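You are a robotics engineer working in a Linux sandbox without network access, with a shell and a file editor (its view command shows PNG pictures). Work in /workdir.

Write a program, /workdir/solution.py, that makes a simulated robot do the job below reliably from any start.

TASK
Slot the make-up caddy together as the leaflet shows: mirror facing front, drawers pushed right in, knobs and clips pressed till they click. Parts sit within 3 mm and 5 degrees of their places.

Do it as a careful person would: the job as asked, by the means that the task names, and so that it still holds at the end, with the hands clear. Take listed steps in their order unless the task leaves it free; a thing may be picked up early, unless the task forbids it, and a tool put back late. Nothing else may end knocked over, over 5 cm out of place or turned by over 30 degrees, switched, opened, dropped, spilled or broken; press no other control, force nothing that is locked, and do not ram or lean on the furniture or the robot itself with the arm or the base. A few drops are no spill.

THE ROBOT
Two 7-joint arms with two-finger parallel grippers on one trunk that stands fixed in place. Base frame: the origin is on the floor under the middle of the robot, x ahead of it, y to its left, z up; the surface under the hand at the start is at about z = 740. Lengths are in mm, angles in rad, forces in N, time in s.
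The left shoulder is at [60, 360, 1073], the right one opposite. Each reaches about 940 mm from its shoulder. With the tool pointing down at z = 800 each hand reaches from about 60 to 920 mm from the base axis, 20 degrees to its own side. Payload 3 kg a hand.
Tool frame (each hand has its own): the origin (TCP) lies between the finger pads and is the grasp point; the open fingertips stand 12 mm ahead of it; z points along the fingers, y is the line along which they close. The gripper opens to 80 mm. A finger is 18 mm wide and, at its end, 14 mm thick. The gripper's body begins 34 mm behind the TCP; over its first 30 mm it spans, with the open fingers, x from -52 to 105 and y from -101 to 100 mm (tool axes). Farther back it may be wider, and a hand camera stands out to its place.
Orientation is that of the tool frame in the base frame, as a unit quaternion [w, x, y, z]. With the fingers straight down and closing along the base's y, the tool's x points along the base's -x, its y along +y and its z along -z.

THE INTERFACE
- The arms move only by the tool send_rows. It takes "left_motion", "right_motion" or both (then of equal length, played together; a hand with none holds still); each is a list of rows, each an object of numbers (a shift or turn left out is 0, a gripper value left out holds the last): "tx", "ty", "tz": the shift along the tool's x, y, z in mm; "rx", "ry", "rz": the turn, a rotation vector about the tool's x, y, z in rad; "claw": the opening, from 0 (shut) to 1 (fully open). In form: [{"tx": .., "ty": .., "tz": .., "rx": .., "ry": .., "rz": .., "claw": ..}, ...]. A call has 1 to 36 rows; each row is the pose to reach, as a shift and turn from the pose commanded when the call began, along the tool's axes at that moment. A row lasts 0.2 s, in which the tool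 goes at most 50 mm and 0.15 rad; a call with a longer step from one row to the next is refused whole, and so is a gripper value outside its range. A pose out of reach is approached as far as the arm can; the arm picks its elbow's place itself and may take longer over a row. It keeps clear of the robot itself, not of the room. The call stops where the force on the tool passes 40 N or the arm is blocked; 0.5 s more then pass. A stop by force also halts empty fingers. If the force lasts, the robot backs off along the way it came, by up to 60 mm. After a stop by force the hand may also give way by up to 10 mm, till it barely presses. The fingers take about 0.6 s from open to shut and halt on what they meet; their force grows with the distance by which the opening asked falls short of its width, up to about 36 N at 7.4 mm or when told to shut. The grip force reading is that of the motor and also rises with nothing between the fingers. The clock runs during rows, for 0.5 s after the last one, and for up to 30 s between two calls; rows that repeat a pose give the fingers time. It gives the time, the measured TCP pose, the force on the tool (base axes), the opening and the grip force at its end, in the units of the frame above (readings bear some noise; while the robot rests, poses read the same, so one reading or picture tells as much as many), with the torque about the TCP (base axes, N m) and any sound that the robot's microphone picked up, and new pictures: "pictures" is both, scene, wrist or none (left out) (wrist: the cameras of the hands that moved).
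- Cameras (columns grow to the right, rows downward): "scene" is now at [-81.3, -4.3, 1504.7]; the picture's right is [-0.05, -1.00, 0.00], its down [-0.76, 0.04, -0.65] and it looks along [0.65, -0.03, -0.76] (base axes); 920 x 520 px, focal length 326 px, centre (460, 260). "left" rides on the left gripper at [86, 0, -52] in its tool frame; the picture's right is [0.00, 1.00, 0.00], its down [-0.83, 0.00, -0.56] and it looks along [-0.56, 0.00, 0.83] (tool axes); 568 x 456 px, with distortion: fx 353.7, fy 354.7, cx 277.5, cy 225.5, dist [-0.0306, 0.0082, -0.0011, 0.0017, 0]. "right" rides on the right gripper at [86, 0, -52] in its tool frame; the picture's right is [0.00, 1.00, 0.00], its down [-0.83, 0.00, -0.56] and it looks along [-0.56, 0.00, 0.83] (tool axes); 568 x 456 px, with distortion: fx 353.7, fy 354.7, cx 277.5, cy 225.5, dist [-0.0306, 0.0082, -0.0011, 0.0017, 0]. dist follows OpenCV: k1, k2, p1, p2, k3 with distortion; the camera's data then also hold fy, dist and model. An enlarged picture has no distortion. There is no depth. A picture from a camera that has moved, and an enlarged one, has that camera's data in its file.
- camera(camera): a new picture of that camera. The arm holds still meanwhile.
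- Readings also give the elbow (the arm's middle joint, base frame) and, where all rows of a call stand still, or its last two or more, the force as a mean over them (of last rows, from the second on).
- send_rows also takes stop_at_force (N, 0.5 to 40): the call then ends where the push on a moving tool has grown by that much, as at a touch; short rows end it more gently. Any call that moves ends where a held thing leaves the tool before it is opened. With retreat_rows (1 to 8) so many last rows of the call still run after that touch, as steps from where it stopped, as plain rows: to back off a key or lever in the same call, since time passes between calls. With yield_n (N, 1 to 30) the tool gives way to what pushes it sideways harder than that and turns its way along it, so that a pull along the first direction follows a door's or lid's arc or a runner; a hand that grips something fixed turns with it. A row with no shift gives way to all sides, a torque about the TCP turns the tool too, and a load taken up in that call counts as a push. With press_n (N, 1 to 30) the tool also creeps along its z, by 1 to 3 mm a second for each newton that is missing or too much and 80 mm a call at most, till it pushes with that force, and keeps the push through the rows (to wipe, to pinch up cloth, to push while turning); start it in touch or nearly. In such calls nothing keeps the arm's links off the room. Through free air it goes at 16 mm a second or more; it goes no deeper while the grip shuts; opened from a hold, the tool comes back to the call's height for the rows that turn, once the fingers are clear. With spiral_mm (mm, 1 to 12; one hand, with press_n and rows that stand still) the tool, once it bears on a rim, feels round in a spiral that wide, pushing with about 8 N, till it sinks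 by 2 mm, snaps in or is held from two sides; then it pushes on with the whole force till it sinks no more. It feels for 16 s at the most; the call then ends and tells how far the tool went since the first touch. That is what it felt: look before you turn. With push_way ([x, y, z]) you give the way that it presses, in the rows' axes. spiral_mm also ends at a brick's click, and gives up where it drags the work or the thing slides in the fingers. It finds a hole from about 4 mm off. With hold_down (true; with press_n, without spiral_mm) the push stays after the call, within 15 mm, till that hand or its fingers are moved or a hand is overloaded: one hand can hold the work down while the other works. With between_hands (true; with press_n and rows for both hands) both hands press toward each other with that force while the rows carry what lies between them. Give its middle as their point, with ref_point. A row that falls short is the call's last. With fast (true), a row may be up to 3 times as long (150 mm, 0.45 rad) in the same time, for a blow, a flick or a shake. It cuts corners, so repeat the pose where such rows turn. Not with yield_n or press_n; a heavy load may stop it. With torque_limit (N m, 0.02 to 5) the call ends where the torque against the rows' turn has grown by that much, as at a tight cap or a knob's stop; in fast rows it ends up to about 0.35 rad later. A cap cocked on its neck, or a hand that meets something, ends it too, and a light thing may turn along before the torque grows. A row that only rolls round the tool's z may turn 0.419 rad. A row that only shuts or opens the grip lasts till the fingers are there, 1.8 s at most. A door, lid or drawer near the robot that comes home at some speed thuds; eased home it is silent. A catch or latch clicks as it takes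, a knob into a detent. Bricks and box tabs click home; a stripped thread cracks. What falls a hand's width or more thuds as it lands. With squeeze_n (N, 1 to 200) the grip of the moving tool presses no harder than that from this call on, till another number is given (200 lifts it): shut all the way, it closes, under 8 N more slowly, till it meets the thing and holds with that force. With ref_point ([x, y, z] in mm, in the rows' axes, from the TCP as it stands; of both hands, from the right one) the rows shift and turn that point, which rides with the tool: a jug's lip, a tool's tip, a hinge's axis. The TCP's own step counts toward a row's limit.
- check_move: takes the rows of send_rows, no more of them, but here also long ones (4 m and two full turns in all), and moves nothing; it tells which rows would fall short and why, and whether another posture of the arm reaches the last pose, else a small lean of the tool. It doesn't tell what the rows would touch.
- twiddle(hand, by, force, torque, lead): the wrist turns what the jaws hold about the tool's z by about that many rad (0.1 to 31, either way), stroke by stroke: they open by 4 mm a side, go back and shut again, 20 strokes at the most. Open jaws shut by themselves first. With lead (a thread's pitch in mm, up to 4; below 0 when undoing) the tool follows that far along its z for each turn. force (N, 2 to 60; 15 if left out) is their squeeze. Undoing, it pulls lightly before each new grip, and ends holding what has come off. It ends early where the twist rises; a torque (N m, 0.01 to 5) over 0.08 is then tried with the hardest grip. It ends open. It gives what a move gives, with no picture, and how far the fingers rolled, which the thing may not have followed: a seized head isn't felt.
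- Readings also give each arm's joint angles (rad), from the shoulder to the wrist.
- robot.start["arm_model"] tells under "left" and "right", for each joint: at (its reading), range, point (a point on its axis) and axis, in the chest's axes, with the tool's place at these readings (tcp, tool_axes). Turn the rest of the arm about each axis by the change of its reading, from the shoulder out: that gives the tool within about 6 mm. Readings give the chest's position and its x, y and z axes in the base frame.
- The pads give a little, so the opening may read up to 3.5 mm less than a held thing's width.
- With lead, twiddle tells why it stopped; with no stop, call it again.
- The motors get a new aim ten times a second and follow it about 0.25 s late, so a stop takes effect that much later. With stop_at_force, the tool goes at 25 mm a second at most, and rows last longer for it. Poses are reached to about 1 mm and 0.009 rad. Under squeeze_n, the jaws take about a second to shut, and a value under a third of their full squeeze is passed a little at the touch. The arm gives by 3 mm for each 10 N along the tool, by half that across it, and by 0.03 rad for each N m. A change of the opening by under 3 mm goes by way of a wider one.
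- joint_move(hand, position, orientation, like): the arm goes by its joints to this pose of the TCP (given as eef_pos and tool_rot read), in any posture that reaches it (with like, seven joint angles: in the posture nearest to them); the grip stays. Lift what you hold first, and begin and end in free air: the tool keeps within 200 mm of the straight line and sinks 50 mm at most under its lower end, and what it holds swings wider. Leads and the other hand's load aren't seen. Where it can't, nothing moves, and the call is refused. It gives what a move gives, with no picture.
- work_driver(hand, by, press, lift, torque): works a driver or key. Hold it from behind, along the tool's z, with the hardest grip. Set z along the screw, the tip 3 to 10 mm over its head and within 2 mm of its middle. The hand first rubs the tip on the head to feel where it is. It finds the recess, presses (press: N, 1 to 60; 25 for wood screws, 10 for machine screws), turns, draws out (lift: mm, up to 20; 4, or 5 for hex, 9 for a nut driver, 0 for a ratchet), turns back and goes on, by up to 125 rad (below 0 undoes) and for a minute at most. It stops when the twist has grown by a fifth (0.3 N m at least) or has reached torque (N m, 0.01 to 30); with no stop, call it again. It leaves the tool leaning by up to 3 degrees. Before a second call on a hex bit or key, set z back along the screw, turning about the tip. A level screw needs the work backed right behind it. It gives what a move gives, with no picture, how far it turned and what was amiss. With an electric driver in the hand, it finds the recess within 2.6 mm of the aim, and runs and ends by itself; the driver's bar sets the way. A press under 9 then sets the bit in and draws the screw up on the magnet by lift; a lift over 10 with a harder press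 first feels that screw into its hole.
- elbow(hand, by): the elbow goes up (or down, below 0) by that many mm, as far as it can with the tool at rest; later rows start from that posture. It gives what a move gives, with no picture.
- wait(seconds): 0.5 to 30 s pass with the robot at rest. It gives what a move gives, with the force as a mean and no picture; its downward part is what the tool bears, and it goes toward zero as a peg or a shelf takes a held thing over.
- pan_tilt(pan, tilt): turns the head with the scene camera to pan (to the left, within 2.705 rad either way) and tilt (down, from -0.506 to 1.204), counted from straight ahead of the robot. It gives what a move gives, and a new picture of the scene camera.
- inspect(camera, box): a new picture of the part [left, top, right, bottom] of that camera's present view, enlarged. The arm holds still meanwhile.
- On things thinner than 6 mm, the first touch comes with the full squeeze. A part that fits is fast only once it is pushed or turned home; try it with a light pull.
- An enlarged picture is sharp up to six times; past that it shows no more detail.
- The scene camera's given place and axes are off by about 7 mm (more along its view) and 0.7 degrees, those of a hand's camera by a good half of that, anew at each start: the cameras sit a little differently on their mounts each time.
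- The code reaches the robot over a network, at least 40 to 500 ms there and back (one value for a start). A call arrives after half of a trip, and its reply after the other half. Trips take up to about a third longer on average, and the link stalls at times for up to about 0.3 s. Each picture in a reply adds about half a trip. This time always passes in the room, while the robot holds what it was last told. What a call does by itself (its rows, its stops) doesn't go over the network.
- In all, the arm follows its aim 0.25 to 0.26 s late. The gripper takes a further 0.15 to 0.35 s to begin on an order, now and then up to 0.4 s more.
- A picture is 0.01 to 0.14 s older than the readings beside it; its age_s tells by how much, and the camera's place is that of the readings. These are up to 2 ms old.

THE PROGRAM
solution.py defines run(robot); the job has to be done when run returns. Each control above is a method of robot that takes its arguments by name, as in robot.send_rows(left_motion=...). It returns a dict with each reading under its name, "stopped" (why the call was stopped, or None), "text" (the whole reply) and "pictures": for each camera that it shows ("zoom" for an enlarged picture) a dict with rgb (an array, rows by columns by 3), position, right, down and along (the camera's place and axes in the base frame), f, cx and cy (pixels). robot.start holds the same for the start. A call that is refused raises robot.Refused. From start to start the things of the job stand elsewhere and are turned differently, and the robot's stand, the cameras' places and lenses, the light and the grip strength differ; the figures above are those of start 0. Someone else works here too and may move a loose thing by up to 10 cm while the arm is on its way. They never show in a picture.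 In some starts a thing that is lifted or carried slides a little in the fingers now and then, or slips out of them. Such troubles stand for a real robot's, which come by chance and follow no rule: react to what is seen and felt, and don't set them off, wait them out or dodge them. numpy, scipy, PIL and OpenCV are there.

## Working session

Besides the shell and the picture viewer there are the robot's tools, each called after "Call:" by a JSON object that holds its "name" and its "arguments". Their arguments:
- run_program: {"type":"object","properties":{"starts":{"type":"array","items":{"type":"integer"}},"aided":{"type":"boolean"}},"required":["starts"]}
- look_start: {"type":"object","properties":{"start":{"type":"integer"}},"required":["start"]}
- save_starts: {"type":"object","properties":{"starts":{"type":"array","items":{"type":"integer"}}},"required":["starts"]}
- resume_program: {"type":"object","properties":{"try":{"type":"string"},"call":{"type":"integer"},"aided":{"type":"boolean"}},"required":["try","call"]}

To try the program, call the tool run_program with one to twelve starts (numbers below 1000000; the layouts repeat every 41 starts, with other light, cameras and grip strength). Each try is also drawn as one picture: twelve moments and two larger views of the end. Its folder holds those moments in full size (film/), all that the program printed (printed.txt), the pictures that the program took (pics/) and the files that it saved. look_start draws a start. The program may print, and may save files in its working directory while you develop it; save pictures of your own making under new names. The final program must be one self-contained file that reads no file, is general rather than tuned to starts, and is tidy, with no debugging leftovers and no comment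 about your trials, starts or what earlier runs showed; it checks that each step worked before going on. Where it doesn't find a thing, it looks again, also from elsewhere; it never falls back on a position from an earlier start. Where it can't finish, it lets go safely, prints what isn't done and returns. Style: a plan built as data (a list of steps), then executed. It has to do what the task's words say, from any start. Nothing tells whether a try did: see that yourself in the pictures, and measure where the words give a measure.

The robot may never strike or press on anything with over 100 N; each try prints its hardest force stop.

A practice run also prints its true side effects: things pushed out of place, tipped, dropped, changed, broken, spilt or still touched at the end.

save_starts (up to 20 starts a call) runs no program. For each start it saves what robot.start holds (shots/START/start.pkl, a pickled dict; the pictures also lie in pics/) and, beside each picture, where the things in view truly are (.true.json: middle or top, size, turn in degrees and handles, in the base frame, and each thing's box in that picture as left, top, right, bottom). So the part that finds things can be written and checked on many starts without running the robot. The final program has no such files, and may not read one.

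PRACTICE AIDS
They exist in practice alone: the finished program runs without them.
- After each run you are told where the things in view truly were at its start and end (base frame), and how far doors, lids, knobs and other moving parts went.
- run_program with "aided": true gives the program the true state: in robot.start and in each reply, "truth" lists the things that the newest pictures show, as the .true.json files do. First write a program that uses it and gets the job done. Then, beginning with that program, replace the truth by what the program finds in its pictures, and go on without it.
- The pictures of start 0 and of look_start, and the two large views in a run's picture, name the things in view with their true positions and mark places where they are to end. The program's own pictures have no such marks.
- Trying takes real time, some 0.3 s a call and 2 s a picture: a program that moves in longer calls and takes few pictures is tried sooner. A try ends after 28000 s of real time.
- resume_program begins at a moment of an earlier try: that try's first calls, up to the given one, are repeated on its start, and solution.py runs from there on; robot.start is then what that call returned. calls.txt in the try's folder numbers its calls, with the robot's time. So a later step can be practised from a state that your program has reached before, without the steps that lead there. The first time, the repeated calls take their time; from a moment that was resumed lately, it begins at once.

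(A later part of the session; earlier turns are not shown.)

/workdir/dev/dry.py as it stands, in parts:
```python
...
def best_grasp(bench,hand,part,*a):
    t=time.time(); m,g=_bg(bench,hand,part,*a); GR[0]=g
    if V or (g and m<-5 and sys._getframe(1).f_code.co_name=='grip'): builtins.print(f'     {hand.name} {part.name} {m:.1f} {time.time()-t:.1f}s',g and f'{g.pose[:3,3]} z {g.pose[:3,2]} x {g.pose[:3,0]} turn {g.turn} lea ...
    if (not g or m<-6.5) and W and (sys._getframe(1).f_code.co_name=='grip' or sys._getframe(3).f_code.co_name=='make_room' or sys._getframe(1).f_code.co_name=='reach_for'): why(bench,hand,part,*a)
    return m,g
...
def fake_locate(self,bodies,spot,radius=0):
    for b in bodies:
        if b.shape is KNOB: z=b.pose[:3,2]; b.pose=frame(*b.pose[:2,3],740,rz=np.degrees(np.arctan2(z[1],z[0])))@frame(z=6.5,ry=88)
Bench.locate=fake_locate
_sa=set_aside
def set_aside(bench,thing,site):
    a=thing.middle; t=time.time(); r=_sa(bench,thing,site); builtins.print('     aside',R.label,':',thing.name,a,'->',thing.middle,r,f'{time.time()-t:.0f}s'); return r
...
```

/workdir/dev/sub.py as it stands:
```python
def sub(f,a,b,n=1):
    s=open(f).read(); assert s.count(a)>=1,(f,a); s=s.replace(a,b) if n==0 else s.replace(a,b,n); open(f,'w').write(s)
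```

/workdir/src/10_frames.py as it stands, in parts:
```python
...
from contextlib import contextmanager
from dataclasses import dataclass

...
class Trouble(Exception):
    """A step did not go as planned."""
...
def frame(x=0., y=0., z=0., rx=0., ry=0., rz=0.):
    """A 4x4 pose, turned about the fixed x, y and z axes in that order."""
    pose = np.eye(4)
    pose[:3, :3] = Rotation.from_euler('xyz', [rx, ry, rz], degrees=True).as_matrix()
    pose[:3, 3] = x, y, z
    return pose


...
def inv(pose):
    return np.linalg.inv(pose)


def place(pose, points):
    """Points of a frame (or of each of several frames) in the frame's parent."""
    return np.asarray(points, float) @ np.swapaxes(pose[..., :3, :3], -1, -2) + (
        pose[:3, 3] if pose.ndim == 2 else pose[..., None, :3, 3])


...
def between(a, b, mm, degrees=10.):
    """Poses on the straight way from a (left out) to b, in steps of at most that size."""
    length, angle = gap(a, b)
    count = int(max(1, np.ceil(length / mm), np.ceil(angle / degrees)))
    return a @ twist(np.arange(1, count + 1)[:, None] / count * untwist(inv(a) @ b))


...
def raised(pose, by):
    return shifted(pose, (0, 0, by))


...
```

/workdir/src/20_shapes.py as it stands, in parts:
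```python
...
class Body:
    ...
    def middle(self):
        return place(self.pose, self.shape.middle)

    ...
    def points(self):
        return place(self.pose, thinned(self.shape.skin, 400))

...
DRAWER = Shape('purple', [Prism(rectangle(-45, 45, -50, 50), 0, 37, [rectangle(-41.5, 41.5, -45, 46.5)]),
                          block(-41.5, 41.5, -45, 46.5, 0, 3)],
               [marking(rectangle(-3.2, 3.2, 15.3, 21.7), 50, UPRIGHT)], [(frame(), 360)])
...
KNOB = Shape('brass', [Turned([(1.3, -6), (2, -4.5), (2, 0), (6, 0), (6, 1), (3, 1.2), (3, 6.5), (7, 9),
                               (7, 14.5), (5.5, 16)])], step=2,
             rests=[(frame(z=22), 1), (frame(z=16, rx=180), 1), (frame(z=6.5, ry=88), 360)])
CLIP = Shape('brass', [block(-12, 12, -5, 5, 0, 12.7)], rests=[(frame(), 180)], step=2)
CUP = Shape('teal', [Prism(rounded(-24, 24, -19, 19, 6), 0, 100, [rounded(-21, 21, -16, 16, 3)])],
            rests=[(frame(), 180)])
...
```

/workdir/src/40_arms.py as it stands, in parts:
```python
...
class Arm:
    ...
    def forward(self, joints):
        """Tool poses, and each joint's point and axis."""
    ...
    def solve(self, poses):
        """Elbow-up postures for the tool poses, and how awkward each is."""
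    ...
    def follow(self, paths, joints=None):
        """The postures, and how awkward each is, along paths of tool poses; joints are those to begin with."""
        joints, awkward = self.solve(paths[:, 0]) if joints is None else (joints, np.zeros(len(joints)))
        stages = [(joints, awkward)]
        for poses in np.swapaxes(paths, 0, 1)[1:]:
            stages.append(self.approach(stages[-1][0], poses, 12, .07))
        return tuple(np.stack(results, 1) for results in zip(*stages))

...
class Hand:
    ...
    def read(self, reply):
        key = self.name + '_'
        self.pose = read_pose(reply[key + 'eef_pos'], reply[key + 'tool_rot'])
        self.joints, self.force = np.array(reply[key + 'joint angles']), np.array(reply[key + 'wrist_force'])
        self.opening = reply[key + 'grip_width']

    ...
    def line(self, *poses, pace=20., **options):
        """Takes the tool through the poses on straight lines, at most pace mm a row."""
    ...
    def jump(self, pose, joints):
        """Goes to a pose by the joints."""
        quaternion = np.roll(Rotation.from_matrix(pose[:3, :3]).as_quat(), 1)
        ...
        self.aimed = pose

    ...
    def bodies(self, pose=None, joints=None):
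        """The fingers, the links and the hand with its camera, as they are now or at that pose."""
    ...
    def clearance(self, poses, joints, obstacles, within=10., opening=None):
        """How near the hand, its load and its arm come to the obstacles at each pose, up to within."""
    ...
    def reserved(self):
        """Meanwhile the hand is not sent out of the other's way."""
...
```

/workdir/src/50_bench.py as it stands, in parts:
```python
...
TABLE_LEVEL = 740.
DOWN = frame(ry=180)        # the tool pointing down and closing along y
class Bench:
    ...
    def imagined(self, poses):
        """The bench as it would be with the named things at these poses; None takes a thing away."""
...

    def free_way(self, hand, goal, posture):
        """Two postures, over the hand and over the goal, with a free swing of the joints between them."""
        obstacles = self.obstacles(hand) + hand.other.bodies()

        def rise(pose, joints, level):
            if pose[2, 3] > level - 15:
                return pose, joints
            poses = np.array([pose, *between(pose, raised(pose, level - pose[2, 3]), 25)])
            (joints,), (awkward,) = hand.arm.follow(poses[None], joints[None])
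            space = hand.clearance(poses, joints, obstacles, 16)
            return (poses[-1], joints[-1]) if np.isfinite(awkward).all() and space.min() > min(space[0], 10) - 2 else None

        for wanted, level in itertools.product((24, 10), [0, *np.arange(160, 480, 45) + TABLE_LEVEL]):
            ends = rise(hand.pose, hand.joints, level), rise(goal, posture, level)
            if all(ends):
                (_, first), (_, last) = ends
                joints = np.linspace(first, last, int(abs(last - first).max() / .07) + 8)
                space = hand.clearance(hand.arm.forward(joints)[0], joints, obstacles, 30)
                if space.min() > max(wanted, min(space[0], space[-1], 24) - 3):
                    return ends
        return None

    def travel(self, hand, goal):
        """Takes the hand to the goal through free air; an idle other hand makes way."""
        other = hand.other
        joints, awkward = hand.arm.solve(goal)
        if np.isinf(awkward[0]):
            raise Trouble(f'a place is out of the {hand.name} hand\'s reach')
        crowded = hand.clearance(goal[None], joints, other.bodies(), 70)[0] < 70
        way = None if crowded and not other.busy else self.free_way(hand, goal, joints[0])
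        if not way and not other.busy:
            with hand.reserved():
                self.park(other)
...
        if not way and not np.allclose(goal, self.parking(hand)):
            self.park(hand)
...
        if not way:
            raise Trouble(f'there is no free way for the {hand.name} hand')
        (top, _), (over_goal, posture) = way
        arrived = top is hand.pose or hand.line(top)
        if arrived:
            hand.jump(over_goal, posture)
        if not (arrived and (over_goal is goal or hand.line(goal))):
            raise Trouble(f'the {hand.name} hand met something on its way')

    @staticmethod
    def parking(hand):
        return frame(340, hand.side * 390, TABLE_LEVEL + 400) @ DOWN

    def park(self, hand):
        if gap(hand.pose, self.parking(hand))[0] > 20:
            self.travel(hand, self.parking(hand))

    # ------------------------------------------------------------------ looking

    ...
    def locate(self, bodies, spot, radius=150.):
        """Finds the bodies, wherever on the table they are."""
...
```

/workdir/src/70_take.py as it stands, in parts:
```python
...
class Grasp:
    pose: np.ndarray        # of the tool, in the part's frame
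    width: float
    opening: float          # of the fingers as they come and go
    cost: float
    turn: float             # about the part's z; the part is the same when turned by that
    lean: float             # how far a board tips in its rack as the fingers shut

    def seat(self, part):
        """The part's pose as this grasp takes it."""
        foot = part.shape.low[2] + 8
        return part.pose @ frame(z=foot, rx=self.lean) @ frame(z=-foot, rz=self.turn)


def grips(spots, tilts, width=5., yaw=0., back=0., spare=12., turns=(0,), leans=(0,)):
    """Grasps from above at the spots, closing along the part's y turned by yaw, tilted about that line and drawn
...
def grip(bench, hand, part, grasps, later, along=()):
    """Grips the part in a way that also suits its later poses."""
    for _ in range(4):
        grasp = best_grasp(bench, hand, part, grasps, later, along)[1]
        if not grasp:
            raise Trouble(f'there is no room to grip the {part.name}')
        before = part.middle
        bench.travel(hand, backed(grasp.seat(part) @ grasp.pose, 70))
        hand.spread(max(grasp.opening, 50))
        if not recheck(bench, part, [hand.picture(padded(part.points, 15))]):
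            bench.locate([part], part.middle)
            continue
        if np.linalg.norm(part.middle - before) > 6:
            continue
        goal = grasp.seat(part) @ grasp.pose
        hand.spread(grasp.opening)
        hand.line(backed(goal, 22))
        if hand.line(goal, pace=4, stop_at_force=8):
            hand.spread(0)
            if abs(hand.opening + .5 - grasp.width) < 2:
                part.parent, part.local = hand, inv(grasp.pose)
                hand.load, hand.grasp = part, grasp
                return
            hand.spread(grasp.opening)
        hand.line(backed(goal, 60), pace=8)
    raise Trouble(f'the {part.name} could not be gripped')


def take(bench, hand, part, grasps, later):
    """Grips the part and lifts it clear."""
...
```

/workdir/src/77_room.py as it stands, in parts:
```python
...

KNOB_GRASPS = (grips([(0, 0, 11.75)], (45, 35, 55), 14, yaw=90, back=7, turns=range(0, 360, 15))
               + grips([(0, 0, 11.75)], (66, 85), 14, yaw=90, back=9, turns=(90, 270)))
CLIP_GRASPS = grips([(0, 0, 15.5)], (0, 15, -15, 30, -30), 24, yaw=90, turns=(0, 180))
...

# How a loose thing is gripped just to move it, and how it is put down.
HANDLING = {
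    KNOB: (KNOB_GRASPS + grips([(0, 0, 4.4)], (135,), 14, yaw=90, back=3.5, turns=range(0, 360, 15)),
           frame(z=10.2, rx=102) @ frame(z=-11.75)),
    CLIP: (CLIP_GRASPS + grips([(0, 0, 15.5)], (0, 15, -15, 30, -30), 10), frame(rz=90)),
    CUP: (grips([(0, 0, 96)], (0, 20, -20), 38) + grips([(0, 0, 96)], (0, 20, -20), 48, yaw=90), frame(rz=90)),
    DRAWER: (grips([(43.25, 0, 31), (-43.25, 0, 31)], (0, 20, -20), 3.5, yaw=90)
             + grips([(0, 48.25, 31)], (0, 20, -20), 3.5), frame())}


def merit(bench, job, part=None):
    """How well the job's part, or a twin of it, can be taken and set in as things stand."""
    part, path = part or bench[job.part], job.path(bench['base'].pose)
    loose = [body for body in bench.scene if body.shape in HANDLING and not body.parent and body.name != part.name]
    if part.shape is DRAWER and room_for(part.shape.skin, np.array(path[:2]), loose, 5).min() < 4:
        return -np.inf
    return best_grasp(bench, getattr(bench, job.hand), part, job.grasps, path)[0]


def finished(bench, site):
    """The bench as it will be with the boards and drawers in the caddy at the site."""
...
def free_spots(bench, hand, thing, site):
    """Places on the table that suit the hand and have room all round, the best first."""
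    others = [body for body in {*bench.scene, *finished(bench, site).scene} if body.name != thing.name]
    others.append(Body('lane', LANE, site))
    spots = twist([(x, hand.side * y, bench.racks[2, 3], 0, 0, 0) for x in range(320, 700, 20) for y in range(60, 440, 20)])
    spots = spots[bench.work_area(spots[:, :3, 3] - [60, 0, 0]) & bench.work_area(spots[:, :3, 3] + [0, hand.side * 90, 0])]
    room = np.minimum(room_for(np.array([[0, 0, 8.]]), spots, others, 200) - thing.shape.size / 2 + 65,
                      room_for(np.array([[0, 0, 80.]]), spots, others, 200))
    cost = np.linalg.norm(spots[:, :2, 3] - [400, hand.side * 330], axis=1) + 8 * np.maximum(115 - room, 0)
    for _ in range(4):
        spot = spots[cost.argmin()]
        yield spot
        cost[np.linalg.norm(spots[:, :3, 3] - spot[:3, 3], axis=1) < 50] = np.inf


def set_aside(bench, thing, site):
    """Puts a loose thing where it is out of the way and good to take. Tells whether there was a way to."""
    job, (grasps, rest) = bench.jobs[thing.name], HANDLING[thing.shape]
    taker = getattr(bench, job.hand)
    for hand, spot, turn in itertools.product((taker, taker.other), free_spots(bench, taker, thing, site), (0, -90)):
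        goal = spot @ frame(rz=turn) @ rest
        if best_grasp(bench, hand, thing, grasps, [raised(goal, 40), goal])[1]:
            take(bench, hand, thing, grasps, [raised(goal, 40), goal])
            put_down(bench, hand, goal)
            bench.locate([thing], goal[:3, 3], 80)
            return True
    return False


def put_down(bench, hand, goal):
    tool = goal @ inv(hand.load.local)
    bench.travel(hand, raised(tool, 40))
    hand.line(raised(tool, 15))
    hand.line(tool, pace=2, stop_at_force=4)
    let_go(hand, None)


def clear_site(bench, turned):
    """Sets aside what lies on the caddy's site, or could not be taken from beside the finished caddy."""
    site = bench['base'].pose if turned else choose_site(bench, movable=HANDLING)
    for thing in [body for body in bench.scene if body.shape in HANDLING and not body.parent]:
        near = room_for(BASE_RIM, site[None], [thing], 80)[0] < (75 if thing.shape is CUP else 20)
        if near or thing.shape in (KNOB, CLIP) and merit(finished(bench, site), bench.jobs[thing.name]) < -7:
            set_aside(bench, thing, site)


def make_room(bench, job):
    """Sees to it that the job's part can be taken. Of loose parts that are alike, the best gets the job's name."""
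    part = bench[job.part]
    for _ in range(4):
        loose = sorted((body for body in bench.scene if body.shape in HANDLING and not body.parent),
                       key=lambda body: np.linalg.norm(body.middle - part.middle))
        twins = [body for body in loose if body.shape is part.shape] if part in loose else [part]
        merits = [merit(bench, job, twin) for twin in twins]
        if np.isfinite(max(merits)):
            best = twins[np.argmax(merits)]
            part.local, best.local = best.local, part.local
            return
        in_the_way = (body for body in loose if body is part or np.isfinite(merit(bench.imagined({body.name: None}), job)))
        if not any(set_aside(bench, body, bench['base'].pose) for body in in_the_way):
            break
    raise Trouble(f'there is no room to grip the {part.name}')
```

```bash
cd /workdir; python - <<'E'
exec(open('dev/sub.py').read())
f='src/77_room.py'
sub(f,"""KNOB_GRASPS = (grips([(0, 0, 11.75)], (45, 35, 55), 14, yaw=90, back=7, turns=range(0, 360, 15))
               + grips([(0, 0, 11.75)], (66, 85), 14, yaw=90, back=9, turns=(90, 270)))""",
"""ALL_ROUND = range(0, 360, 15)
KNOB_GRASPS = (grips([(0, 0, 14)], (54, 35), 14, yaw=90, back=6, turns=ALL_ROUND)
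               + grips([(0, 0, 13)], (66, 56, 80), 14, yaw=90, back=9, turns=(90, 270)))""")
sub(f,"""# How a loose thing is gripped just to move it, and how it is put down.
HANDLING = {
    KNOB: (KNOB_GRASPS + grips([(0, 0, 4.4)], (135,), 14, yaw=90, back=3.5, turns=range(0, 360, 15)),
           frame(z=10.2, rx=102) @ frame(z=-11.75)),
    CLIP: (CLIP_GRASPS + grips([(0, 0, 15.5)], (0, 15, -15, 30, -30), 10), frame(rz=90)),
    CUP: (grips([(0, 0, 96)], (0, 20, -20), 38) + grips([(0, 0, 96)], (0, 20, -20), 48, yaw=90), frame(rz=90)),
    DRAWER: (grips([(43.25, 0, 31), (-43.25, 0, 31)], (0, 20, -20), 3.5, yaw=90)
             + grips([(0, 48.25, 31)], (0, 20, -20), 3.5), frame())}""",
"""# How a loose thing is gripped just to move it, how it is let go over the table, and how it then lies.
HANDLING = {
    KNOB: (grips([(0, 0, 11.75)], (105, 90, 120, 75), 14, yaw=90, back=9, turns=(90, 270))
           + grips([(0, 0, 4.4)], (135,), 14, yaw=90, back=3.5, turns=ALL_ROUND),
           frame(z=9.4, rx=108) @ frame(z=-11.75), frame(y=11.75, z=6.5, ry=88, rz=-90)),
    CLIP: (grips([(0, 0, 15.5)], (0, 15, -15, 30, -30), 10, spare=16, turns=(0, 180, 20, -20, 160, 200)) + CLIP_GRASPS,
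           frame(rz=90), frame(rz=90)),
    CUP: (grips([(0, 0, 96)], (0, 20, -20), 38) + grips([(0, 0, 96)], (0, 20, -20), 48, yaw=90), frame(), frame()),
    DRAWER: (grips([(43.25, 0, 31), (-43.25, 0, 31)], (0, 20, -20), 3.5, yaw=90)
             + grips([(0, 48.25, 31)], (0, 20, -20), 3.5), frame(), frame())}""")
sub(f,"for x in range(320, 700, 20) for y in range(60, 440, 20)])","for x in range(320, 700, 20) for y in range(60, 400, 20)])")
sub(f,"[400, hand.side * 330]","[430, hand.side * 300]")
sub(f,"""    job, (grasps, rest) = bench.jobs[thing.name], HANDLING[thing.shape]
    taker = getattr(bench, job.hand)
    for hand, spot, turn in itertools.product((taker, taker.other), free_spots(bench, taker, thing, site), (0, -90)):
        goal = spot @ frame(rz=turn) @ rest
        if best_grasp(bench, hand, thing, grasps, [raised(goal, 40), goal])[1]:
""","""    job, (grasps, release, rest) = bench.jobs[thing.name], HANDLING[thing.shape]
    hand, future = getattr(bench, job.hand), finished(bench, site)
    if not best_grasp(bench, hand, thing, grasps, [thing.pose])[1]:
        return False
    for spot, turn in itertools.product(free_spots(bench, hand, thing, site), (0, 45, -45, 90, -90, 180)):
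        goal, lying = (spot @ frame(rz=turn) @ pose for pose in (release, rest))
        if (best_grasp(bench, hand, thing, grasps, [raised(goal, 40), goal])[0] > -5
                and merit(future.imagined({thing.name: lying}), job) > AWKWARD):
""")
sub(f,"bench.jobs[thing.name]) < -7:","bench.jobs[thing.name]) < AWKWARD:")
sub(f,"LANE = ","AWKWARD = -7        # a grasp of less merit is worth the trouble of moving the thing first\nLANE = ")
E
(python dev/dry.py 0 2 4 -n > /tmp/d0.txt 2>&1 &  python dev/dry.py 1 3 5 -n > /tmp/d1.txt 2>&1; wait); cut -c1-330 /tmp/d0.txt /tmp/d1.txt
```

```text
== start 0
     aside clear the site : right clip [668.83  -8.86 746.35] -> [ 320.   -380.    746.35] True 3s
     aside clear the site : lower knob [747.5 -50.  767. ] -> [747.5 -50.  767. ] False 0s
     aside clear round the caddy : lower knob [747.5 -50.  767. ] -> [747.5 -50.  767. ] False 0s
     left right divider -5.6 0.1s [ 1.5  0.  64. ] z [-0.34  0.   -0.94] x [ 0.94 -0.   -0.34] turn 0 lean 0
     aside left divider : cup [702. 384. 790.] -> [420. 320. 790.] True 1s
      no way right [ 485.   -185.42  822.62] -> [ 525.92 -335.75  838.78] [ 0.34 -0.05 -0.94] [0.08 0.32 0.09 2.46 1.42 0.84 0.48] [ 0.47  0.25 -0.34  2.69  0.2  -0.12  0.11] [('upper drawer', [30.0, 30.0, 30.0, 30.0, 24.0, 20.0, 18.0, 17.0, 15.0, 15.0, 15.0, 16.0, 18.0, 21.0, 25.0, 29.0, 30.0, 30.0, 30.0, 30.0])]
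      no way right [ 485.   -185.42  822.62] -> [ 525.92 -335.75  838.78] [ 0.34 -0.05 -0.94] [0.08 0.32 0.09 2.46 1.42 0.84 0.48] [ 0.47  0.25 -0.34  2.69  0.2  -0.12  0.11] [('upper drawer', [30.0, 30.0, 30.0, 30.0, 24.0, 20.0, 18.0, 17.0, 15.0, 15.0, 15.0, 16.0, 18.0, 21.0, 25.0, 29.0, 30.0, 30.0, 30.0, 30.0])]
      no way left [485.    57.72 806.99] -> [ 623.77 -125.01  918.74] [-0.35 -0.   -0.94] [0.34 0.48 0.05 2.32 1.74 0.93 0.38] [ 0.64  1.18  0.03  0.55  0.19  1.7  -2.49] [('right post wall', [30.0, 30.0, 2.0, -2.0, -2.0, -2.0, 9.0, 19.0, 19.0, 13.0, 17.0, 30.0, 30.0, 28.0, 30.0, 30.0, 30.0, 30.0, 30.0, 30.0]), ('right side wall
   site [485. -65.   0.] calls 502 72s
== start 2
     aside clear the site : left clip [ 625.7  -192.47  746.35] -> [ 320.   -380.    746.35] True 3s
     aside clear the site : lower knob [ 675.18 -110.7   751.  ] -> [ 675.18 -110.7   751.  ] False 0s
     aside clear round the caddy : lower knob [ 675.18 -110.7   751.  ] -> [ 675.18 -110.7   751.  ] False 0s
     left right divider -5.6 0.1s [ 1.5  0.  64. ] z [-0.34  0.   -0.94] x [ 0.94 -0.   -0.34] turn 0 lean 0
      no way right [ 501.96 -509.79  801.  ] -> [ 528.25 -222.5   862.5 ] [-0.    0.34 -0.94] [-0.34  0.37  0.    2.67 -0.03 -0.24  0.01] [ 0.21  0.2   0.04  2.45  0.71  0.52 -1.95] [('left post wall', [30.0, 30.0, 30.0, 30.0, 30.0, 30.0, 30.0, 30.0, 30.0, 30.0, 30.0, 30.0, 30.0, 30.0, 30.0, 30.0, 30.0, 30.0, 30.0, 23.0]), ('win
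      no way right [ 501.96 -509.79  801.  ] -> [ 528.25 -222.5   862.5 ] [-0.    0.34 -0.94] [-0.34  0.37  0.    2.67 -0.03 -0.24  0.01] [ 0.21  0.2   0.04  2.45  0.71  0.52 -1.95] [('left post wall', [30.0, 30.0, 30.0, 30.0, 30.0, 30.0, 30.0, 30.0, 30.0, 30.0, 30.0, 30.0, 30.0, 30.0, 30.0, 30.0, 30.0, 30.0, 30.0, 23.0]), ('win
      no way right [ 501.96 -509.79  801.  ] -> [ 340. -390. 1140.] [ 0.  0. -1.] [-0.34  0.37  0.    2.67 -0.03 -0.24  0.01] [-0.11 -0.91 -0.    2.65  0.    1.4  -0.11] [('room wall', [7.0, 10.0, 14.0, 18.0, 23.0, 28.0, 30.0, 30.0, 30.0, 30.0, 30.0, 30.0, 30.0, 30.0, 30.0, 30.0, 30.0, 30.0, 30.0, 30.0])]
      no way right [ 501.96 -509.79  801.  ] -> [ 340. -390. 1140.] [ 0.  0. -1.] [-0.34  0.37  0.    2.67 -0.03 -0.24  0.01] [-0.11 -0.91 -0.    2.65  0.    1.4  -0.11] [('room wall', [7.0, 10.0, 14.0, 18.0, 23.0, 28.0, 30.0, 30.0, 30.0, 30.0, 30.0, 30.0, 30.0, 30.0, 30.0, 30.0, 30.0, 30.0, 30.0, 30.0])]
   TROUBLE upper drawer : there is no free way for the right hand
      no way left [646.92 -72.62 885.28] -> [485.    42.4  796.99] [ 0.   -0.87 -0.5 ] [ 0.49  1.22  0.06  0.61  0.39  1.71 -2.3 ] [0.36 0.52 0.07 2.29 1.78 0.91 0.37] [('wall rack', [30.0, 30.0, 30.0, 30.0, 30.0, 30.0, 30.0, 30.0, 30.0, 30.0, 30.0, 30.0, 30.0, 21.0, 13.0, 12.0, 30.0, 24.0, 19.0, 19.0]), ('right post wall', [30.
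     aside upper knob : upper knob [ 675.18 -110.7   751.  ] -> [ 675.18 -110.7   751.  ] False 1s
   TROUBLE upper knob : there is no room to grip the upper knob
   site [485. -65.   0.] calls 436 65s
== start 4
     aside clear the site : right clip [660.99 -55.31 746.35] -> [660.99 -55.31 746.35] False 1s
     aside clear the site : lower knob [651.78 -90.92 746.67] -> [651.78 -90.92 746.67] False 1s
     aside clear round the caddy : right clip [660.99 -55.31 746.35] -> [660.99 -55.31 746.35] False 1s
     aside clear round the caddy : lower knob [651.78 -90.92 746.67] -> [651.78 -90.92 746.67] False 1s
     left right divider -5.6 0.2s [ 1.5  0.  64. ] z [-0.34  0.   -0.94] x [ 0.94 -0.   -0.34] turn 0 lean 0
      no way right [ 485.   -141.9   919.49] -> [ 515.01 -553.49  833.62] [ 0.5   0.04 -0.87] [ 0.49  0.04 -0.01  2.46  0.    0.64  0.47] [-0.32  0.3   0.    2.41  1.82  0.2   0.97] [('room wall', [30.0, 30.0, 30.0, 30.0, 30.0, 30.0, 30.0, 30.0, 30.0, 30.0, 30.0, 30.0, 30.0, 30.0, 30.0, 30.0, 30.0, 30.0, 21.0, 5.0])]
      no way right [ 485.   -141.9   919.49] -> [ 515.01 -553.49  833.62] [ 0.5   0.04 -0.87] [ 0.49  0.04 -0.01  2.46  0.    0.64  0.47] [-0.32  0.3   0.    2.41  1.82  0.2   0.97] [('room wall', [30.0, 30.0, 30.0, 30.0, 30.0, 30.0, 30.0, 30.0, 30.0, 30.0, 30.0, 30.0, 30.0, 30.0, 30.0, 30.0, 30.0, 30.0, 21.0, 5.0])]
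      no way right [ 340. -390. 1140.] -> [ 515.01 -553.49  833.62] [ 0.5   0.04 -0.87] [-0.11 -0.91 -0.    2.65  0.    1.4  -0.11] [-0.32  0.3   0.    2.41  1.82  0.2   0.97] [('room wall', [30.0, 30.0, 30.0, 30.0, 30.0, 30.0, 30.0, 30.0, 30.0, 30.0, 30.0, 30.0, 30.0, 30.0, 30.0, 30.0, 30.0, 23.0, 11.0, 5.0])]
   TROUBLE lower drawer : there is no free way for the right hand
      no way right [ 478.3 -438.6  801. ] -> [ 528.25 -252.5   862.5 ] [ 0.    0.34 -0.94] [-0.32  0.33 -0.02  2.76 -0.46 -0.31  0.08] [ 0.15  0.19  0.03  2.46  0.7   0.54 -2.  ] [('left post wall', [30.0, 30.0, 30.0, 30.0, 30.0, 30.0, 30.0, 30.0, 30.0, 30.0, 30.0, 30.0, 30.0, 30.0, 30.0, 30.0, 30.0, 30.0, 30.0, 23.0]), ('window
      no way right [ 478.3 -438.6  801. ] -> [ 528.25 -252.5   862.5 ] [ 0.    0.34 -0.94] [-0.32  0.33 -0.02  2.76 -0.46 -0.31  0.08] [ 0.15  0.19  0.03  2.46  0.7   0.54 -2.  ] [('left post wall', [30.0, 30.0, 30.0, 30.0, 30.0, 30.0, 30.0, 30.0, 30.0, 30.0, 30.0, 30.0, 30.0, 30.0, 30.0, 30.0, 30.0, 30.0, 30.0, 23.0]), ('window
     aside left clip : left clip [660.99 -55.31 746.35] -> [ 320.   -380.    746.35] True 5s
   site [485. -95.  -0.] calls 458 73s
== start 1
     aside clear the site : left clip [706.98  59.64 746.35] -> [706.98  59.64 746.35] False 1s
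     aside clear the site : right clip [ 746.46 -108.15  746.35] -> [ 340.   -380.    746.35] True 4s
     aside clear the site : lower knob [641.59  -2.6  746.67] -> [641.59  -2.6  746.67] False 0s
     aside clear round the caddy : left clip [706.98  59.64 746.35] -> [706.98  59.64 746.35] False 1s
     aside clear round the caddy : lower knob [641.59  -2.6  746.67] -> [641.59  -2.6  746.67] False 0s
     right back board -7.7 1.3s [70.  0. 82.] z [-0.26  0.   -0.97] x [-0.97  0.    0.26] turn 0 lean 3
     left right divider -5.6 0.1s [ 1.5  0.  64. ] z [-0.34  0.   -0.94] x [ 0.94 -0.   -0.34] turn 0 lean 0
      no way left [ 611.69 -130.68  921.72] -> [475.    42.4  796.99] [-0.   -0.87 -0.5 ] [ 0.65  1.08  0.03  0.73  0.2   1.62 -2.49] [0.37 0.5  0.06 2.32 1.79 0.91 0.36] [('right post wall', [30.0, 30.0, 30.0, 30.0, 30.0, 22.0, 26.0, 30.0, 18.0, 6.0, 9.0, 16.0, 9.0, -2.0, -2.0, 7.0, 9.0, 7.0, 6.0, 30.0]), ('left post wall', [30
     aside upper knob : upper knob [641.59  -2.6  746.67] -> [641.59  -2.6  746.67] False 0s
   TROUBLE upper knob : there is no room to grip the upper knob
     aside left clip : left clip [706.98  59.64 746.35] -> [706.98  59.64 746.35] False 1s
   TROUBLE left clip : there is no room to grip the left clip
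   site [475. -65.   0.] calls 430 67s
== start 3
     left right divider -5.6 0.1s [ 1.5  0.  64. ] z [-0.34  0.   -0.94] x [ 0.94 -0.   -0.34] turn 0 lean 0
   site [485. -95.   0.] calls 471 64s
== start 5
     aside clear the site : left clip [693.63 -34.54 746.35] -> [693.63 -34.54 746.35] False 1s
     aside clear the site : lower knob [647.37  17.   751.  ] -> [647.37  17.   751.  ] False 1s
     aside clear round the caddy : left clip [693.63 -34.54 746.35] -> [693.63 -34.54 746.35] False 1s
     aside clear round the caddy : lower knob [647.37  17.   751.  ] -> [647.37  17.   751.  ] False 1s
     left right divider -5.6 0.1s [ 1.5  0.  64. ] z [-0.34  0.   -0.94] x [ 0.94 -0.   -0.34] turn 0 lean 0
     aside left divider : cup [774. 262. 790.] -> [420. 300. 790.] True 1s
      no way right [ 571.92 -312.72  801.  ] -> [ 441.75 -222.5   815.  ] [ 0.    0.5  -0.87] [ 0.34  0.5  -0.11  2.55  0.4  -0.41 -3.11] [0.25 0.19 0.03 2.63 1.28 0.52 0.66] [('left post wall', [30.0, 30.0, 30.0, 30.0, 30.0, 30.0, 30.0, 30.0, 30.0, 30.0, 30.0, 30.0, 30.0, 30.0, 30.0, 30.0, 30.0, 30.0, 30.0, 23.0]), ('upper draw
      no way right [ 571.92 -312.72  801.  ] -> [ 441.75 -222.5   815.  ] [ 0.    0.5  -0.87] [ 0.34  0.5  -0.11  2.55  0.4  -0.41 -3.11] [0.25 0.19 0.03 2.63 1.28 0.52 0.66] [('left post wall', [30.0, 30.0, 30.0, 30.0, 30.0, 30.0, 30.0, 30.0, 30.0, 30.0, 30.0, 30.0, 30.0, 30.0, 30.0, 30.0, 30.0, 30.0, 30.0, 23.0]), ('upper draw
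      no way left [485.    57.72 806.99] -> [ 624.23 -124.69  918.68] [-0.35  0.   -0.94] [0.34 0.48 0.05 2.32 1.74 0.93 0.38] [ 0.64  1.2   0.04  0.52  0.18  1.71 -2.49] [('right post wall', [30.0, 30.0, 1.0, -2.0, -2.0, -1.0, 11.0, 19.0, 17.0, 11.0, 16.0, 30.0, 30.0, 29.0, 30.0, 30.0, 30.0, 30.0, 30.0, 30.0]), ('right side wal
     aside upper knob : upper knob [647.37  17.   751.  ] -> [647.37  17.   751.  ] False 1s
   TROUBLE upper knob : there is no room to grip the upper knob
     aside left clip : left clip [693.63 -34.54 746.35] -> [693.63 -34.54 746.35] False 1s
   TROUBLE left clip : there is no room to grip the left clip
   site [485. -65.  -0.] calls 437 71s
```

```bash
cd /workdir; python - <<'E'
exec(open('dev/sub.py').read())
f='src/50_bench.py'
s=open(f).read(); i=s.index('    def free_way'); j=s.index('    @staticmethod\n    def parking')
s=s[:i]+'''    def free_way(self, hand, goal, posture):
        """Postures from over the hand to over the goal, with a free swing of the joints from each to the next."""
        obstacles = self.obstacles(hand) + hand.other.bodies()

        def rise(pose, joints, level):
            if pose[2, 3] > level - 15:
                return pose, joints
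            poses = np.array([pose, *between(pose, raised(pose, level - pose[2, 3]), 25)])
            (postures,), (awkward,) = hand.arm.follow(poses[None], joints[None])
            space = hand.clearance(poses, postures, obstacles, 16)
            last = np.argmin([*(np.isfinite(awkward) & (space > min(space[0], 10) - 2)), False]) - 1
            return (poses[last], postures[last]) if last else (pose, joints)

        def swings(first, last, wanted):
            joints = np.linspace(first, last, int(abs(last - first).max() / .07) + 8)
            space = hand.clearance(hand.arm.forward(joints)[0], joints, obstacles, 30)
            ramp = 2. * np.arange(len(joints)) - 1
            return np.all(space > np.clip(np.minimum(space[0] + ramp, space[-1] + ramp[::-1]), wanted - 9, wanted))

        ends = []
        for level in (0, *np.arange(160, 480, 45) + TABLE_LEVEL):
            ends.append((rise(hand.pose, hand.joints, level), rise(goal, posture, level)))
            if swings(ends[-1][0][1], ends[-1][1][1], 26):
                return ends[-1]
        detours = hand.arm.solve([frame(x, hand.side * y, TABLE_LEVEL + 380) @ DOWN
                                  for x in (500, 350) for y in (200, 380)])[0]
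        detours[:, 6] = (hand.joints[6] + posture[6]) / 2
        for detour, (first, last) in itertools.product([(), *zip(zip(hand.arm.forward(detours)[0], detours))], ends[::-2]):
            stops = first, *detour, last
            if all(swings(a[1], b[1], 13) for a, b in zip(stops, stops[1:])):
                return stops
        return None

    def travel(self, hand, goal):
        """Takes the hand to the goal through free air; an idle other hand makes way."""
        other = hand.other
        joints, awkward = hand.arm.solve(goal)
        if np.isinf(awkward[0]):
            raise Trouble(f'a place is out of the {hand.name} hand\\'s reach')
        crowded = hand.clearance(goal[None], joints, other.bodies(), 70)[0] < 70
        way = None if crowded and not other.busy else self.free_way(hand, goal, joints[0])
        if not way and not other.busy:
            with hand.reserved():
                self.park(other)
            way = self.free_way(hand, goal, joints[0])
        if not way:
            raise Trouble(f'there is no free way for the {hand.name} hand')
        (top, _), *stops = way
        if top is hand.pose or hand.line(top):
            for pose, posture in stops:
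                hand.jump(pose, posture)
            if pose is goal or hand.line(goal):
                return
        raise Trouble(f'the {hand.name} hand met something on its way')

'''+s[j:]
open(f,'w').write(s)

f='src/77_room.py'
s=open(f).read(); i=s.index('# How a loose thing is gripped'); j=s.index('def merit')
s=s[:i]+'''MOVABLE = (KNOB, CLIP, CUP, DRAWER)


def loose_things(bench):
    return [body for body in bench.scene if body.shape in MOVABLE and not body.parent]


def ways_to_move(thing, level):
    """Grasps for moving a loose thing, each set with its pose over a spot as it is let go, and as it then lies."""
    spot = frame(*thing.middle[:2], min(thing.points[:, 2]))
    if thing.shape is KNOB and thing.pose[2, 2] < -.9:
        yield (grips([(0, 0, 4.4)], (135,), 14, yaw=90, back=3.5, turns=ALL_ROUND),
               frame(z=9.4, rx=108) @ frame(z=-11.75), frame(y=11.75, z=6.5, ry=88, rz=-90))
    if thing.shape is CUP:
        grasps = grips([(0, 0, 96)], (0, 20, -20), 38) + grips([(0, 0, 96)], (0, 20, -20), 48, yaw=90)
    elif thing.shape is DRAWER:
        grasps = (grips([(43.25, 0, 31), (-43.25, 0, 31)], (0, 20, -20), 3.5, yaw=90)
                  + grips([(0, 48.25, 31)], (0, 20, -20), 3.5))
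    else:
        grasps = []
        for yaw in range(0, 180, 15):
            width = np.ptp(place(inv(spot @ frame(rz=yaw)), thing.points)[:, 1])
            height = max(np.ptp(thing.points[:, 2]) * (thing.pose[2, 3] > level + 20), 15)
            for grasp in grips([(0, 0, height)], (0, 15, -15, 30, -30), width, yaw):
                grasps.append(replace(grasp, pose=inv(thing.pose) @ spot @ grasp.pose, cost=grasp.cost + width / 8 - 1.5,
                                      leeway=width - 8))
    yield grasps, inv(spot) @ thing.pose, inv(spot) @ thing.pose


'''+s[j:]
s=s.replace("[body for body in bench.scene if body.shape in HANDLING and not body.parent and body.name != part.name]","[body for body in loose_things(bench) if body.name != part.name]")
s=s.replace("[body for body in bench.scene if body.shape in HANDLING and not body.parent]","loose_things(bench)")
s=s.replace("""sorted((body for body in bench.scene if body.shape in HANDLING and not body.parent),
                       key=""","sorted(loose_things(bench), key=")
s=s.replace("movable=HANDLING","movable=MOVABLE")
i=s.index('def set_aside'); j=s.index('def put_down')
s=s[:i]+'''def set_aside(bench, thing, site):
    """Puts a loose thing where it is out of the way and good to take. Tells whether there was a way to."""
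    job, future = bench.jobs[thing.name], finished(bench, site)
    hand, best = getattr(bench, job.hand), None
    ways = [way for way in ways_to_move(thing, bench.racks[2, 3])
            if best_grasp(bench, hand, thing, way[0], [thing.pose])[1]]
    for (grasps, *poses), spot, turn in itertools.product(ways, free_spots(bench, hand, thing, site), TURNS):
        goal, lying = (spot @ frame(rz=turn) @ pose for pose in poses)
        if best_grasp(bench, hand, thing, grasps, [raised(goal, 40), goal])[0] > AWKWARD:
            suits = (thing.shape is KNOB and lying[2, 2] ** 2 > .8
                     or merit(future.imagined({thing.name: lying}), job) > AWKWARD)
            best = (grasps, goal) if suits or not best else best
            if suits:
                break
    if best:
        grasps, goal = best
        take(bench, hand, thing, grasps, [raised(goal, 40), goal])
        put_down(bench, hand, goal)
        bench.locate([thing], goal[:3, 3], 80)
    return bool(best)


'''+s[j:]
s=s.replace("ALL_ROUND = range(0, 360, 15)\n","ALL_ROUND = range(0, 360, 15)\nTURNS = (0, 45, -45, 90, -90, 135, -135, 180)\n")
s=s.replace("""        if near or thing.shape in (KNOB, CLIP) and merit(finished(bench, site), bench.jobs[thing.name]) < AWKWARD:
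""","""        small = thing.shape in (KNOB, CLIP) and thing.middle[2] < bench.racks[2, 3] + 20
        if near or small and merit(finished(bench, site), bench.jobs[thing.name]) < AWKWARD:
""")
open(f,'w').write(s)
sub('src/10_frames.py','import dataclass','import dataclass, replace')
sub('src/70_take.py',"""fingers shut

""","""fingers shut
    leeway: float = 2.      # how far off the width may be

""")
sub('src/70_take.py',"grasp.width) < 2:","grasp.width) < grasp.leeway:")
sub('dev/dry.py',"if b.shape is KNOB: z=","if b.shape is KNOB and b.pose[2,2]>-.9: z=")
E
(python dev/dry.py 0 2 4 6 -n > /tmp/d0.txt 2>&1 &  python dev/dry.py 1 3 5 7 -n > /tmp/d1.txt 2>&1; wait); cut -c1-330 /tmp/d0.txt /tmp/d1.txt
```

```text
== start 0
     right right clip -7.0 0.6s [-0. -0. 15.] z [ 0.35 -0.36 -0.87] x [ 0.6  -0.62  0.5 ] turn 0 lean 0
     aside clear the site : right clip [668.83  -8.86 746.35] -> [ 320.   -380.    746.35] True 4s
     left right divider -5.6 0.1s [ 1.5  0.  64. ] z [-0.34  0.   -0.94] x [ 0.94 -0.   -0.34] turn 0 lean 0
     aside left divider : cup [702. 384. 790.] -> [420. 320. 790.] True 1s
   site [485. -65.   0.] calls 507 65s
== start 2
     right left clip -6.8 0.8s [ 0. -0. 15.] z [-0.4  -0.3  -0.87] x [-0.69 -0.52  0.5 ] turn 0 lean 0
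     aside clear the site : left clip [ 625.7  -192.47  746.35] -> [ 320.   -380.    746.35] True 4s
     aside clear the site : lower knob [ 675.18 -110.7   751.  ] -> [ 420. -380.  751.] True 9s
     aside clear round the caddy : lower knob [ 420. -380.  751.] -> [ 420. -380.  751.] True 5s
     left right divider -5.6 0.1s [ 1.5  0.  64. ] z [-0.34  0.   -0.94] x [ 0.94 -0.   -0.34] turn 0 lean 0
     right upper knob -5.8 0.5s [0.   2.47 1.93] z [-0.   -0.71  0.71] x [-0.   -0.71 -0.71] turn 0 lean 0
     aside upper knob : upper knob [ 420. -380.  751.] -> [ 424.37 -375.63  746.67] True 5s
   site [485. -65.   0.] calls 539 85s
== start 4
     aside clear the site : right clip [660.99 -55.31 746.35] -> [660.99 -55.31 746.35] False 3s
     right lower knob -6.2 0.8s [-8.14 -0.    5.28] z [ 0.85  0.08 -0.52] x [-0.53  0.14 -0.84] turn 0 lean 0
     aside clear the site : lower knob [651.78 -90.92 746.67] -> [ 320.   -380.    746.67] True 6s
     right right clip -6.6 0.7s [ 0. -0. 15.] z [ 0.4  -0.3  -0.87] x [ 0.69 -0.52  0.5 ] turn 0 lean 0
     aside clear round the caddy : right clip [660.99 -55.31 746.35] -> [ 320.   -300.    746.35] True 6s
     left right divider -5.6 0.1s [ 1.5  0.  64. ] z [-0.34  0.   -0.94] x [ 0.94 -0.   -0.34] turn 0 lean 0
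   ! lower drawer : right rows infeasible at [ 515.01 -553.49  833.62] jump [0.12 0.27 0.13 0.04 0.21 0.24 0.11]
   ! lower drawer : right hand touches room wall -22.2
   site [485. -95.  -0.] calls 506 73s
== start 6
     right left clip -6.2 0.5s [ 0. -0. 15.] z [ 0.49 -0.11 -0.87] x [ 0.84 -0.19  0.5 ] turn 0 lean 0
   ! clear the site : right hand touches room wall -7.4
     aside clear the site : left clip [ 660.27 -128.59  746.35] -> [ 320.   -380.    746.35] True 4s
      no way right [ 337.5  -410.31  815.62] -> [ 340. -390. 1140.] [ 0.  0. -1.] [-0.24  0.06 -0.08  2.8   0.52  0.75  0.27] [-0.11 -0.91  0.    2.65 -0.    1.4  -0.11] [('room wall', [-7.0, -3.0, 2.0, 8.0, 10.0, 12.0, 13.0, 15.0, 17.0, 20.0, 22.0, 25.0, 28.0, 30.0, 30.0, 30.0, 30.0, 30.0, 30.0, 30.0])]
      no way right [ 337.5  -410.31  815.62] -> [ 340. -390. 1140.] [ 0.  0. -1.] [-0.24  0.06 -0.08  2.8   0.52  0.75  0.27] [-0.11 -0.91  0.    2.65 -0.    1.4  -0.11] [('room wall', [-7.0, -3.0, 2.0, 8.0, 10.0, 12.0, 13.0, 15.0, 17.0, 20.0, 22.0, 25.0, 28.0, 30.0, 30.0, 30.0, 30.0, 30.0, 30.0, 30.0])]
   TROUBLE turn the base to the hands : there is no free way for the right hand
     right right clip -5.8 1.1s [-0.  0. 15.] z [-0.49 -0.08 -0.87] x [-0.86 -0.13  0.5 ] turn 0 lean 0
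     aside clear round the caddy : right clip [ 608.37 -218.96  746.35] -> [ 320.   -260.    746.35] True 4s
   TROUBLE right side wall : there is no room to grip the right side wall
     left right divider -5.6 0.1s [ 1.5  0.  64. ] z [-0.34  0.   -0.94] x [ 0.94 -0.   -0.34] turn 0 lean 0
   TROUBLE right divider : there is no place to watch from
     right lower knob -5.1 1.9s [ 0.  0. 16.] z [-0.07 -0.25 -0.97] x [-0.25 -0.93  0.26] turn 0 lean 0
     aside lower knob : lower knob [747.5 -50.  767. ] -> [ 423.7  -296.64  746.67] True 7s
   TROUBLE lower knob : there is no room to push on the back board
     right upper knob -5.8 0.9s [ 0.    4.85 17.53] z [-0.   -0.81 -0.59] x [-0.   -0.59  0.81] turn 150 lean 0
      no way right [ 745.07 -104.2   807.53] -> [450.87 -28.57 822.85] [ 0.57 -0.13 -0.81] [0.2  0.82 0.12 1.66 1.71 0.53 0.83] [ 0.8   0.35 -0.05  2.36 -1.48  0.5   2.36] [('right post wall', [14.0, -1.0, -1.0, -2.0, -2.0, -2.0, -2.0, -2.0, -2.0, -1.0, -1.0, -2.0, 3.0, 4.0, 11.0, 21.0, 27.0, 30.0, 30.0, 30.0]), ('left post wall
      no way right [ 745.07 -104.2   807.53] -> [450.87 -28.57 822.85] [ 0.57 -0.13 -0.81] [0.2  0.82 0.12 1.66 1.71 0.53 0.83] [ 0.8   0.35 -0.05  2.36 -1.48  0.5   2.36] [('right post wall', [14.0, -1.0, -1.0, -2.0, -2.0, -2.0, -2.0, -2.0, -2.0, -1.0, -1.0, -2.0, 3.0, 4.0, 11.0, 21.0, 27.0, 30.0, 30.0, 30.0]), ('left post wall
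   TROUBLE upper knob : there is no free way for the right hand
   site [ 561.  -54. -103.] calls 442 75s
== start 1
     aside clear the site : left clip [706.98  59.64 746.35] -> [706.98  59.64 746.35] False 2s
     right right clip -5.8 1.1s [ 0.  0. 15.] z [ 0.26 -0.01 -0.97] x [ 0.96 -0.05  0.26] turn 0 lean 0
     aside clear the site : right clip [ 746.46 -108.15  746.35] -> [ 340.   -380.    746.35] True 7s
     right lower knob -6.9 1.7s [-8.14  0.    5.28] z [0.97 0.25 0.03] x [-0.25  0.94  0.24] turn 0 lean 0
     aside clear the site : lower knob [641.59  -2.6  746.67] -> [ 420.   -380.    746.67] True 9s
     aside clear round the caddy : left clip [706.98  59.64 746.35] -> [706.98  59.64 746.35] False 2s
     right back board -7.7 1.4s [70.  0. 82.] z [-0.26  0.   -0.97] x [-0.97  0.    0.26] turn 0 lean 3
     left right divider -5.6 0.1s [ 1.5  0.  64. ] z [-0.34  0.   -0.94] x [ 0.94 -0.   -0.34] turn 0 lean 0
     aside left clip : left clip [706.98  59.64 746.35] -> [706.98  59.64 746.35] False 1s
   TROUBLE left clip : there is no room to grip the left clip
   site [485. -65.   0.] calls 485 74s
== start 3
     left right divider -5.6 0.1s [ 1.5  0.  64. ] z [-0.34  0.   -0.94] x [ 0.94 -0.   -0.34] turn 0 lean 0
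   site [485. -95.   0.] calls 475 63s
== start 5
     aside clear the site : left clip [693.63 -34.54 746.35] -> [693.63 -34.54 746.35] False 3s
     aside clear the site : lower knob [647.37  17.   751.  ] -> [647.37  17.   751.  ] False 42s
     right left clip -6.3 1.2s [ 0.  0. 15.] z [ 0.24  0.11 -0.97] x [0.88 0.4  0.26] turn 0 lean 0
     aside clear round the caddy : left clip [693.63 -34.54 746.35] -> [ 320.   -260.    746.35] True 16s
     aside clear round the caddy : lower knob [647.37  17.   751.  ] -> [647.37  17.   751.  ] False 3s
     left right divider -5.6 0.1s [ 1.5  0.  64. ] z [-0.34  0.   -0.94] x [ 0.94 -0.   -0.34] turn 0 lean 0
     aside left divider : cup [774. 262. 790.] -> [420. 300. 790.] True 1s
     aside upper knob : upper knob [647.37  17.   751.  ] -> [647.37  17.   751.  ] False 3s
   TROUBLE upper knob : there is no room to grip the upper knob
   site [485. -65.  -0.] calls 475 121s
== start 7
     right left clip -6.7 0.9s [ 0.  0. 15.] z [-0.24 -0.09 -0.97] x [-0.9  -0.34  0.26] turn 0 lean 0
     aside clear the site : left clip [721.14  43.14 746.35] -> [ 340.   -380.    746.35] True 4s
     aside clear the site : right clip [ 671.15 -141.95  746.35] -> [ 420.   -380.    746.35] True 5s
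     aside clear the site : lower knob [645.11  14.8  746.67] -> [ 480.   -380.    746.67] True 6s
     right back board -7.7 1.6s [70.  0. 82.] z [-0.26  0.   -0.97] x [-0.97  0.    0.26] turn 0 lean 3
     left right divider -5.6 0.1s [ 1.5  0.  64. ] z [-0.34  0.   -0.94] x [ 0.94 -0.   -0.34] turn 0 lean 0
     aside lower drawer : lower drawer [ 536.  -216.   758.5] -> [ 340.  -300.   758.5] True 1s
   site [485. -65.  -0.] calls 532 69s
```

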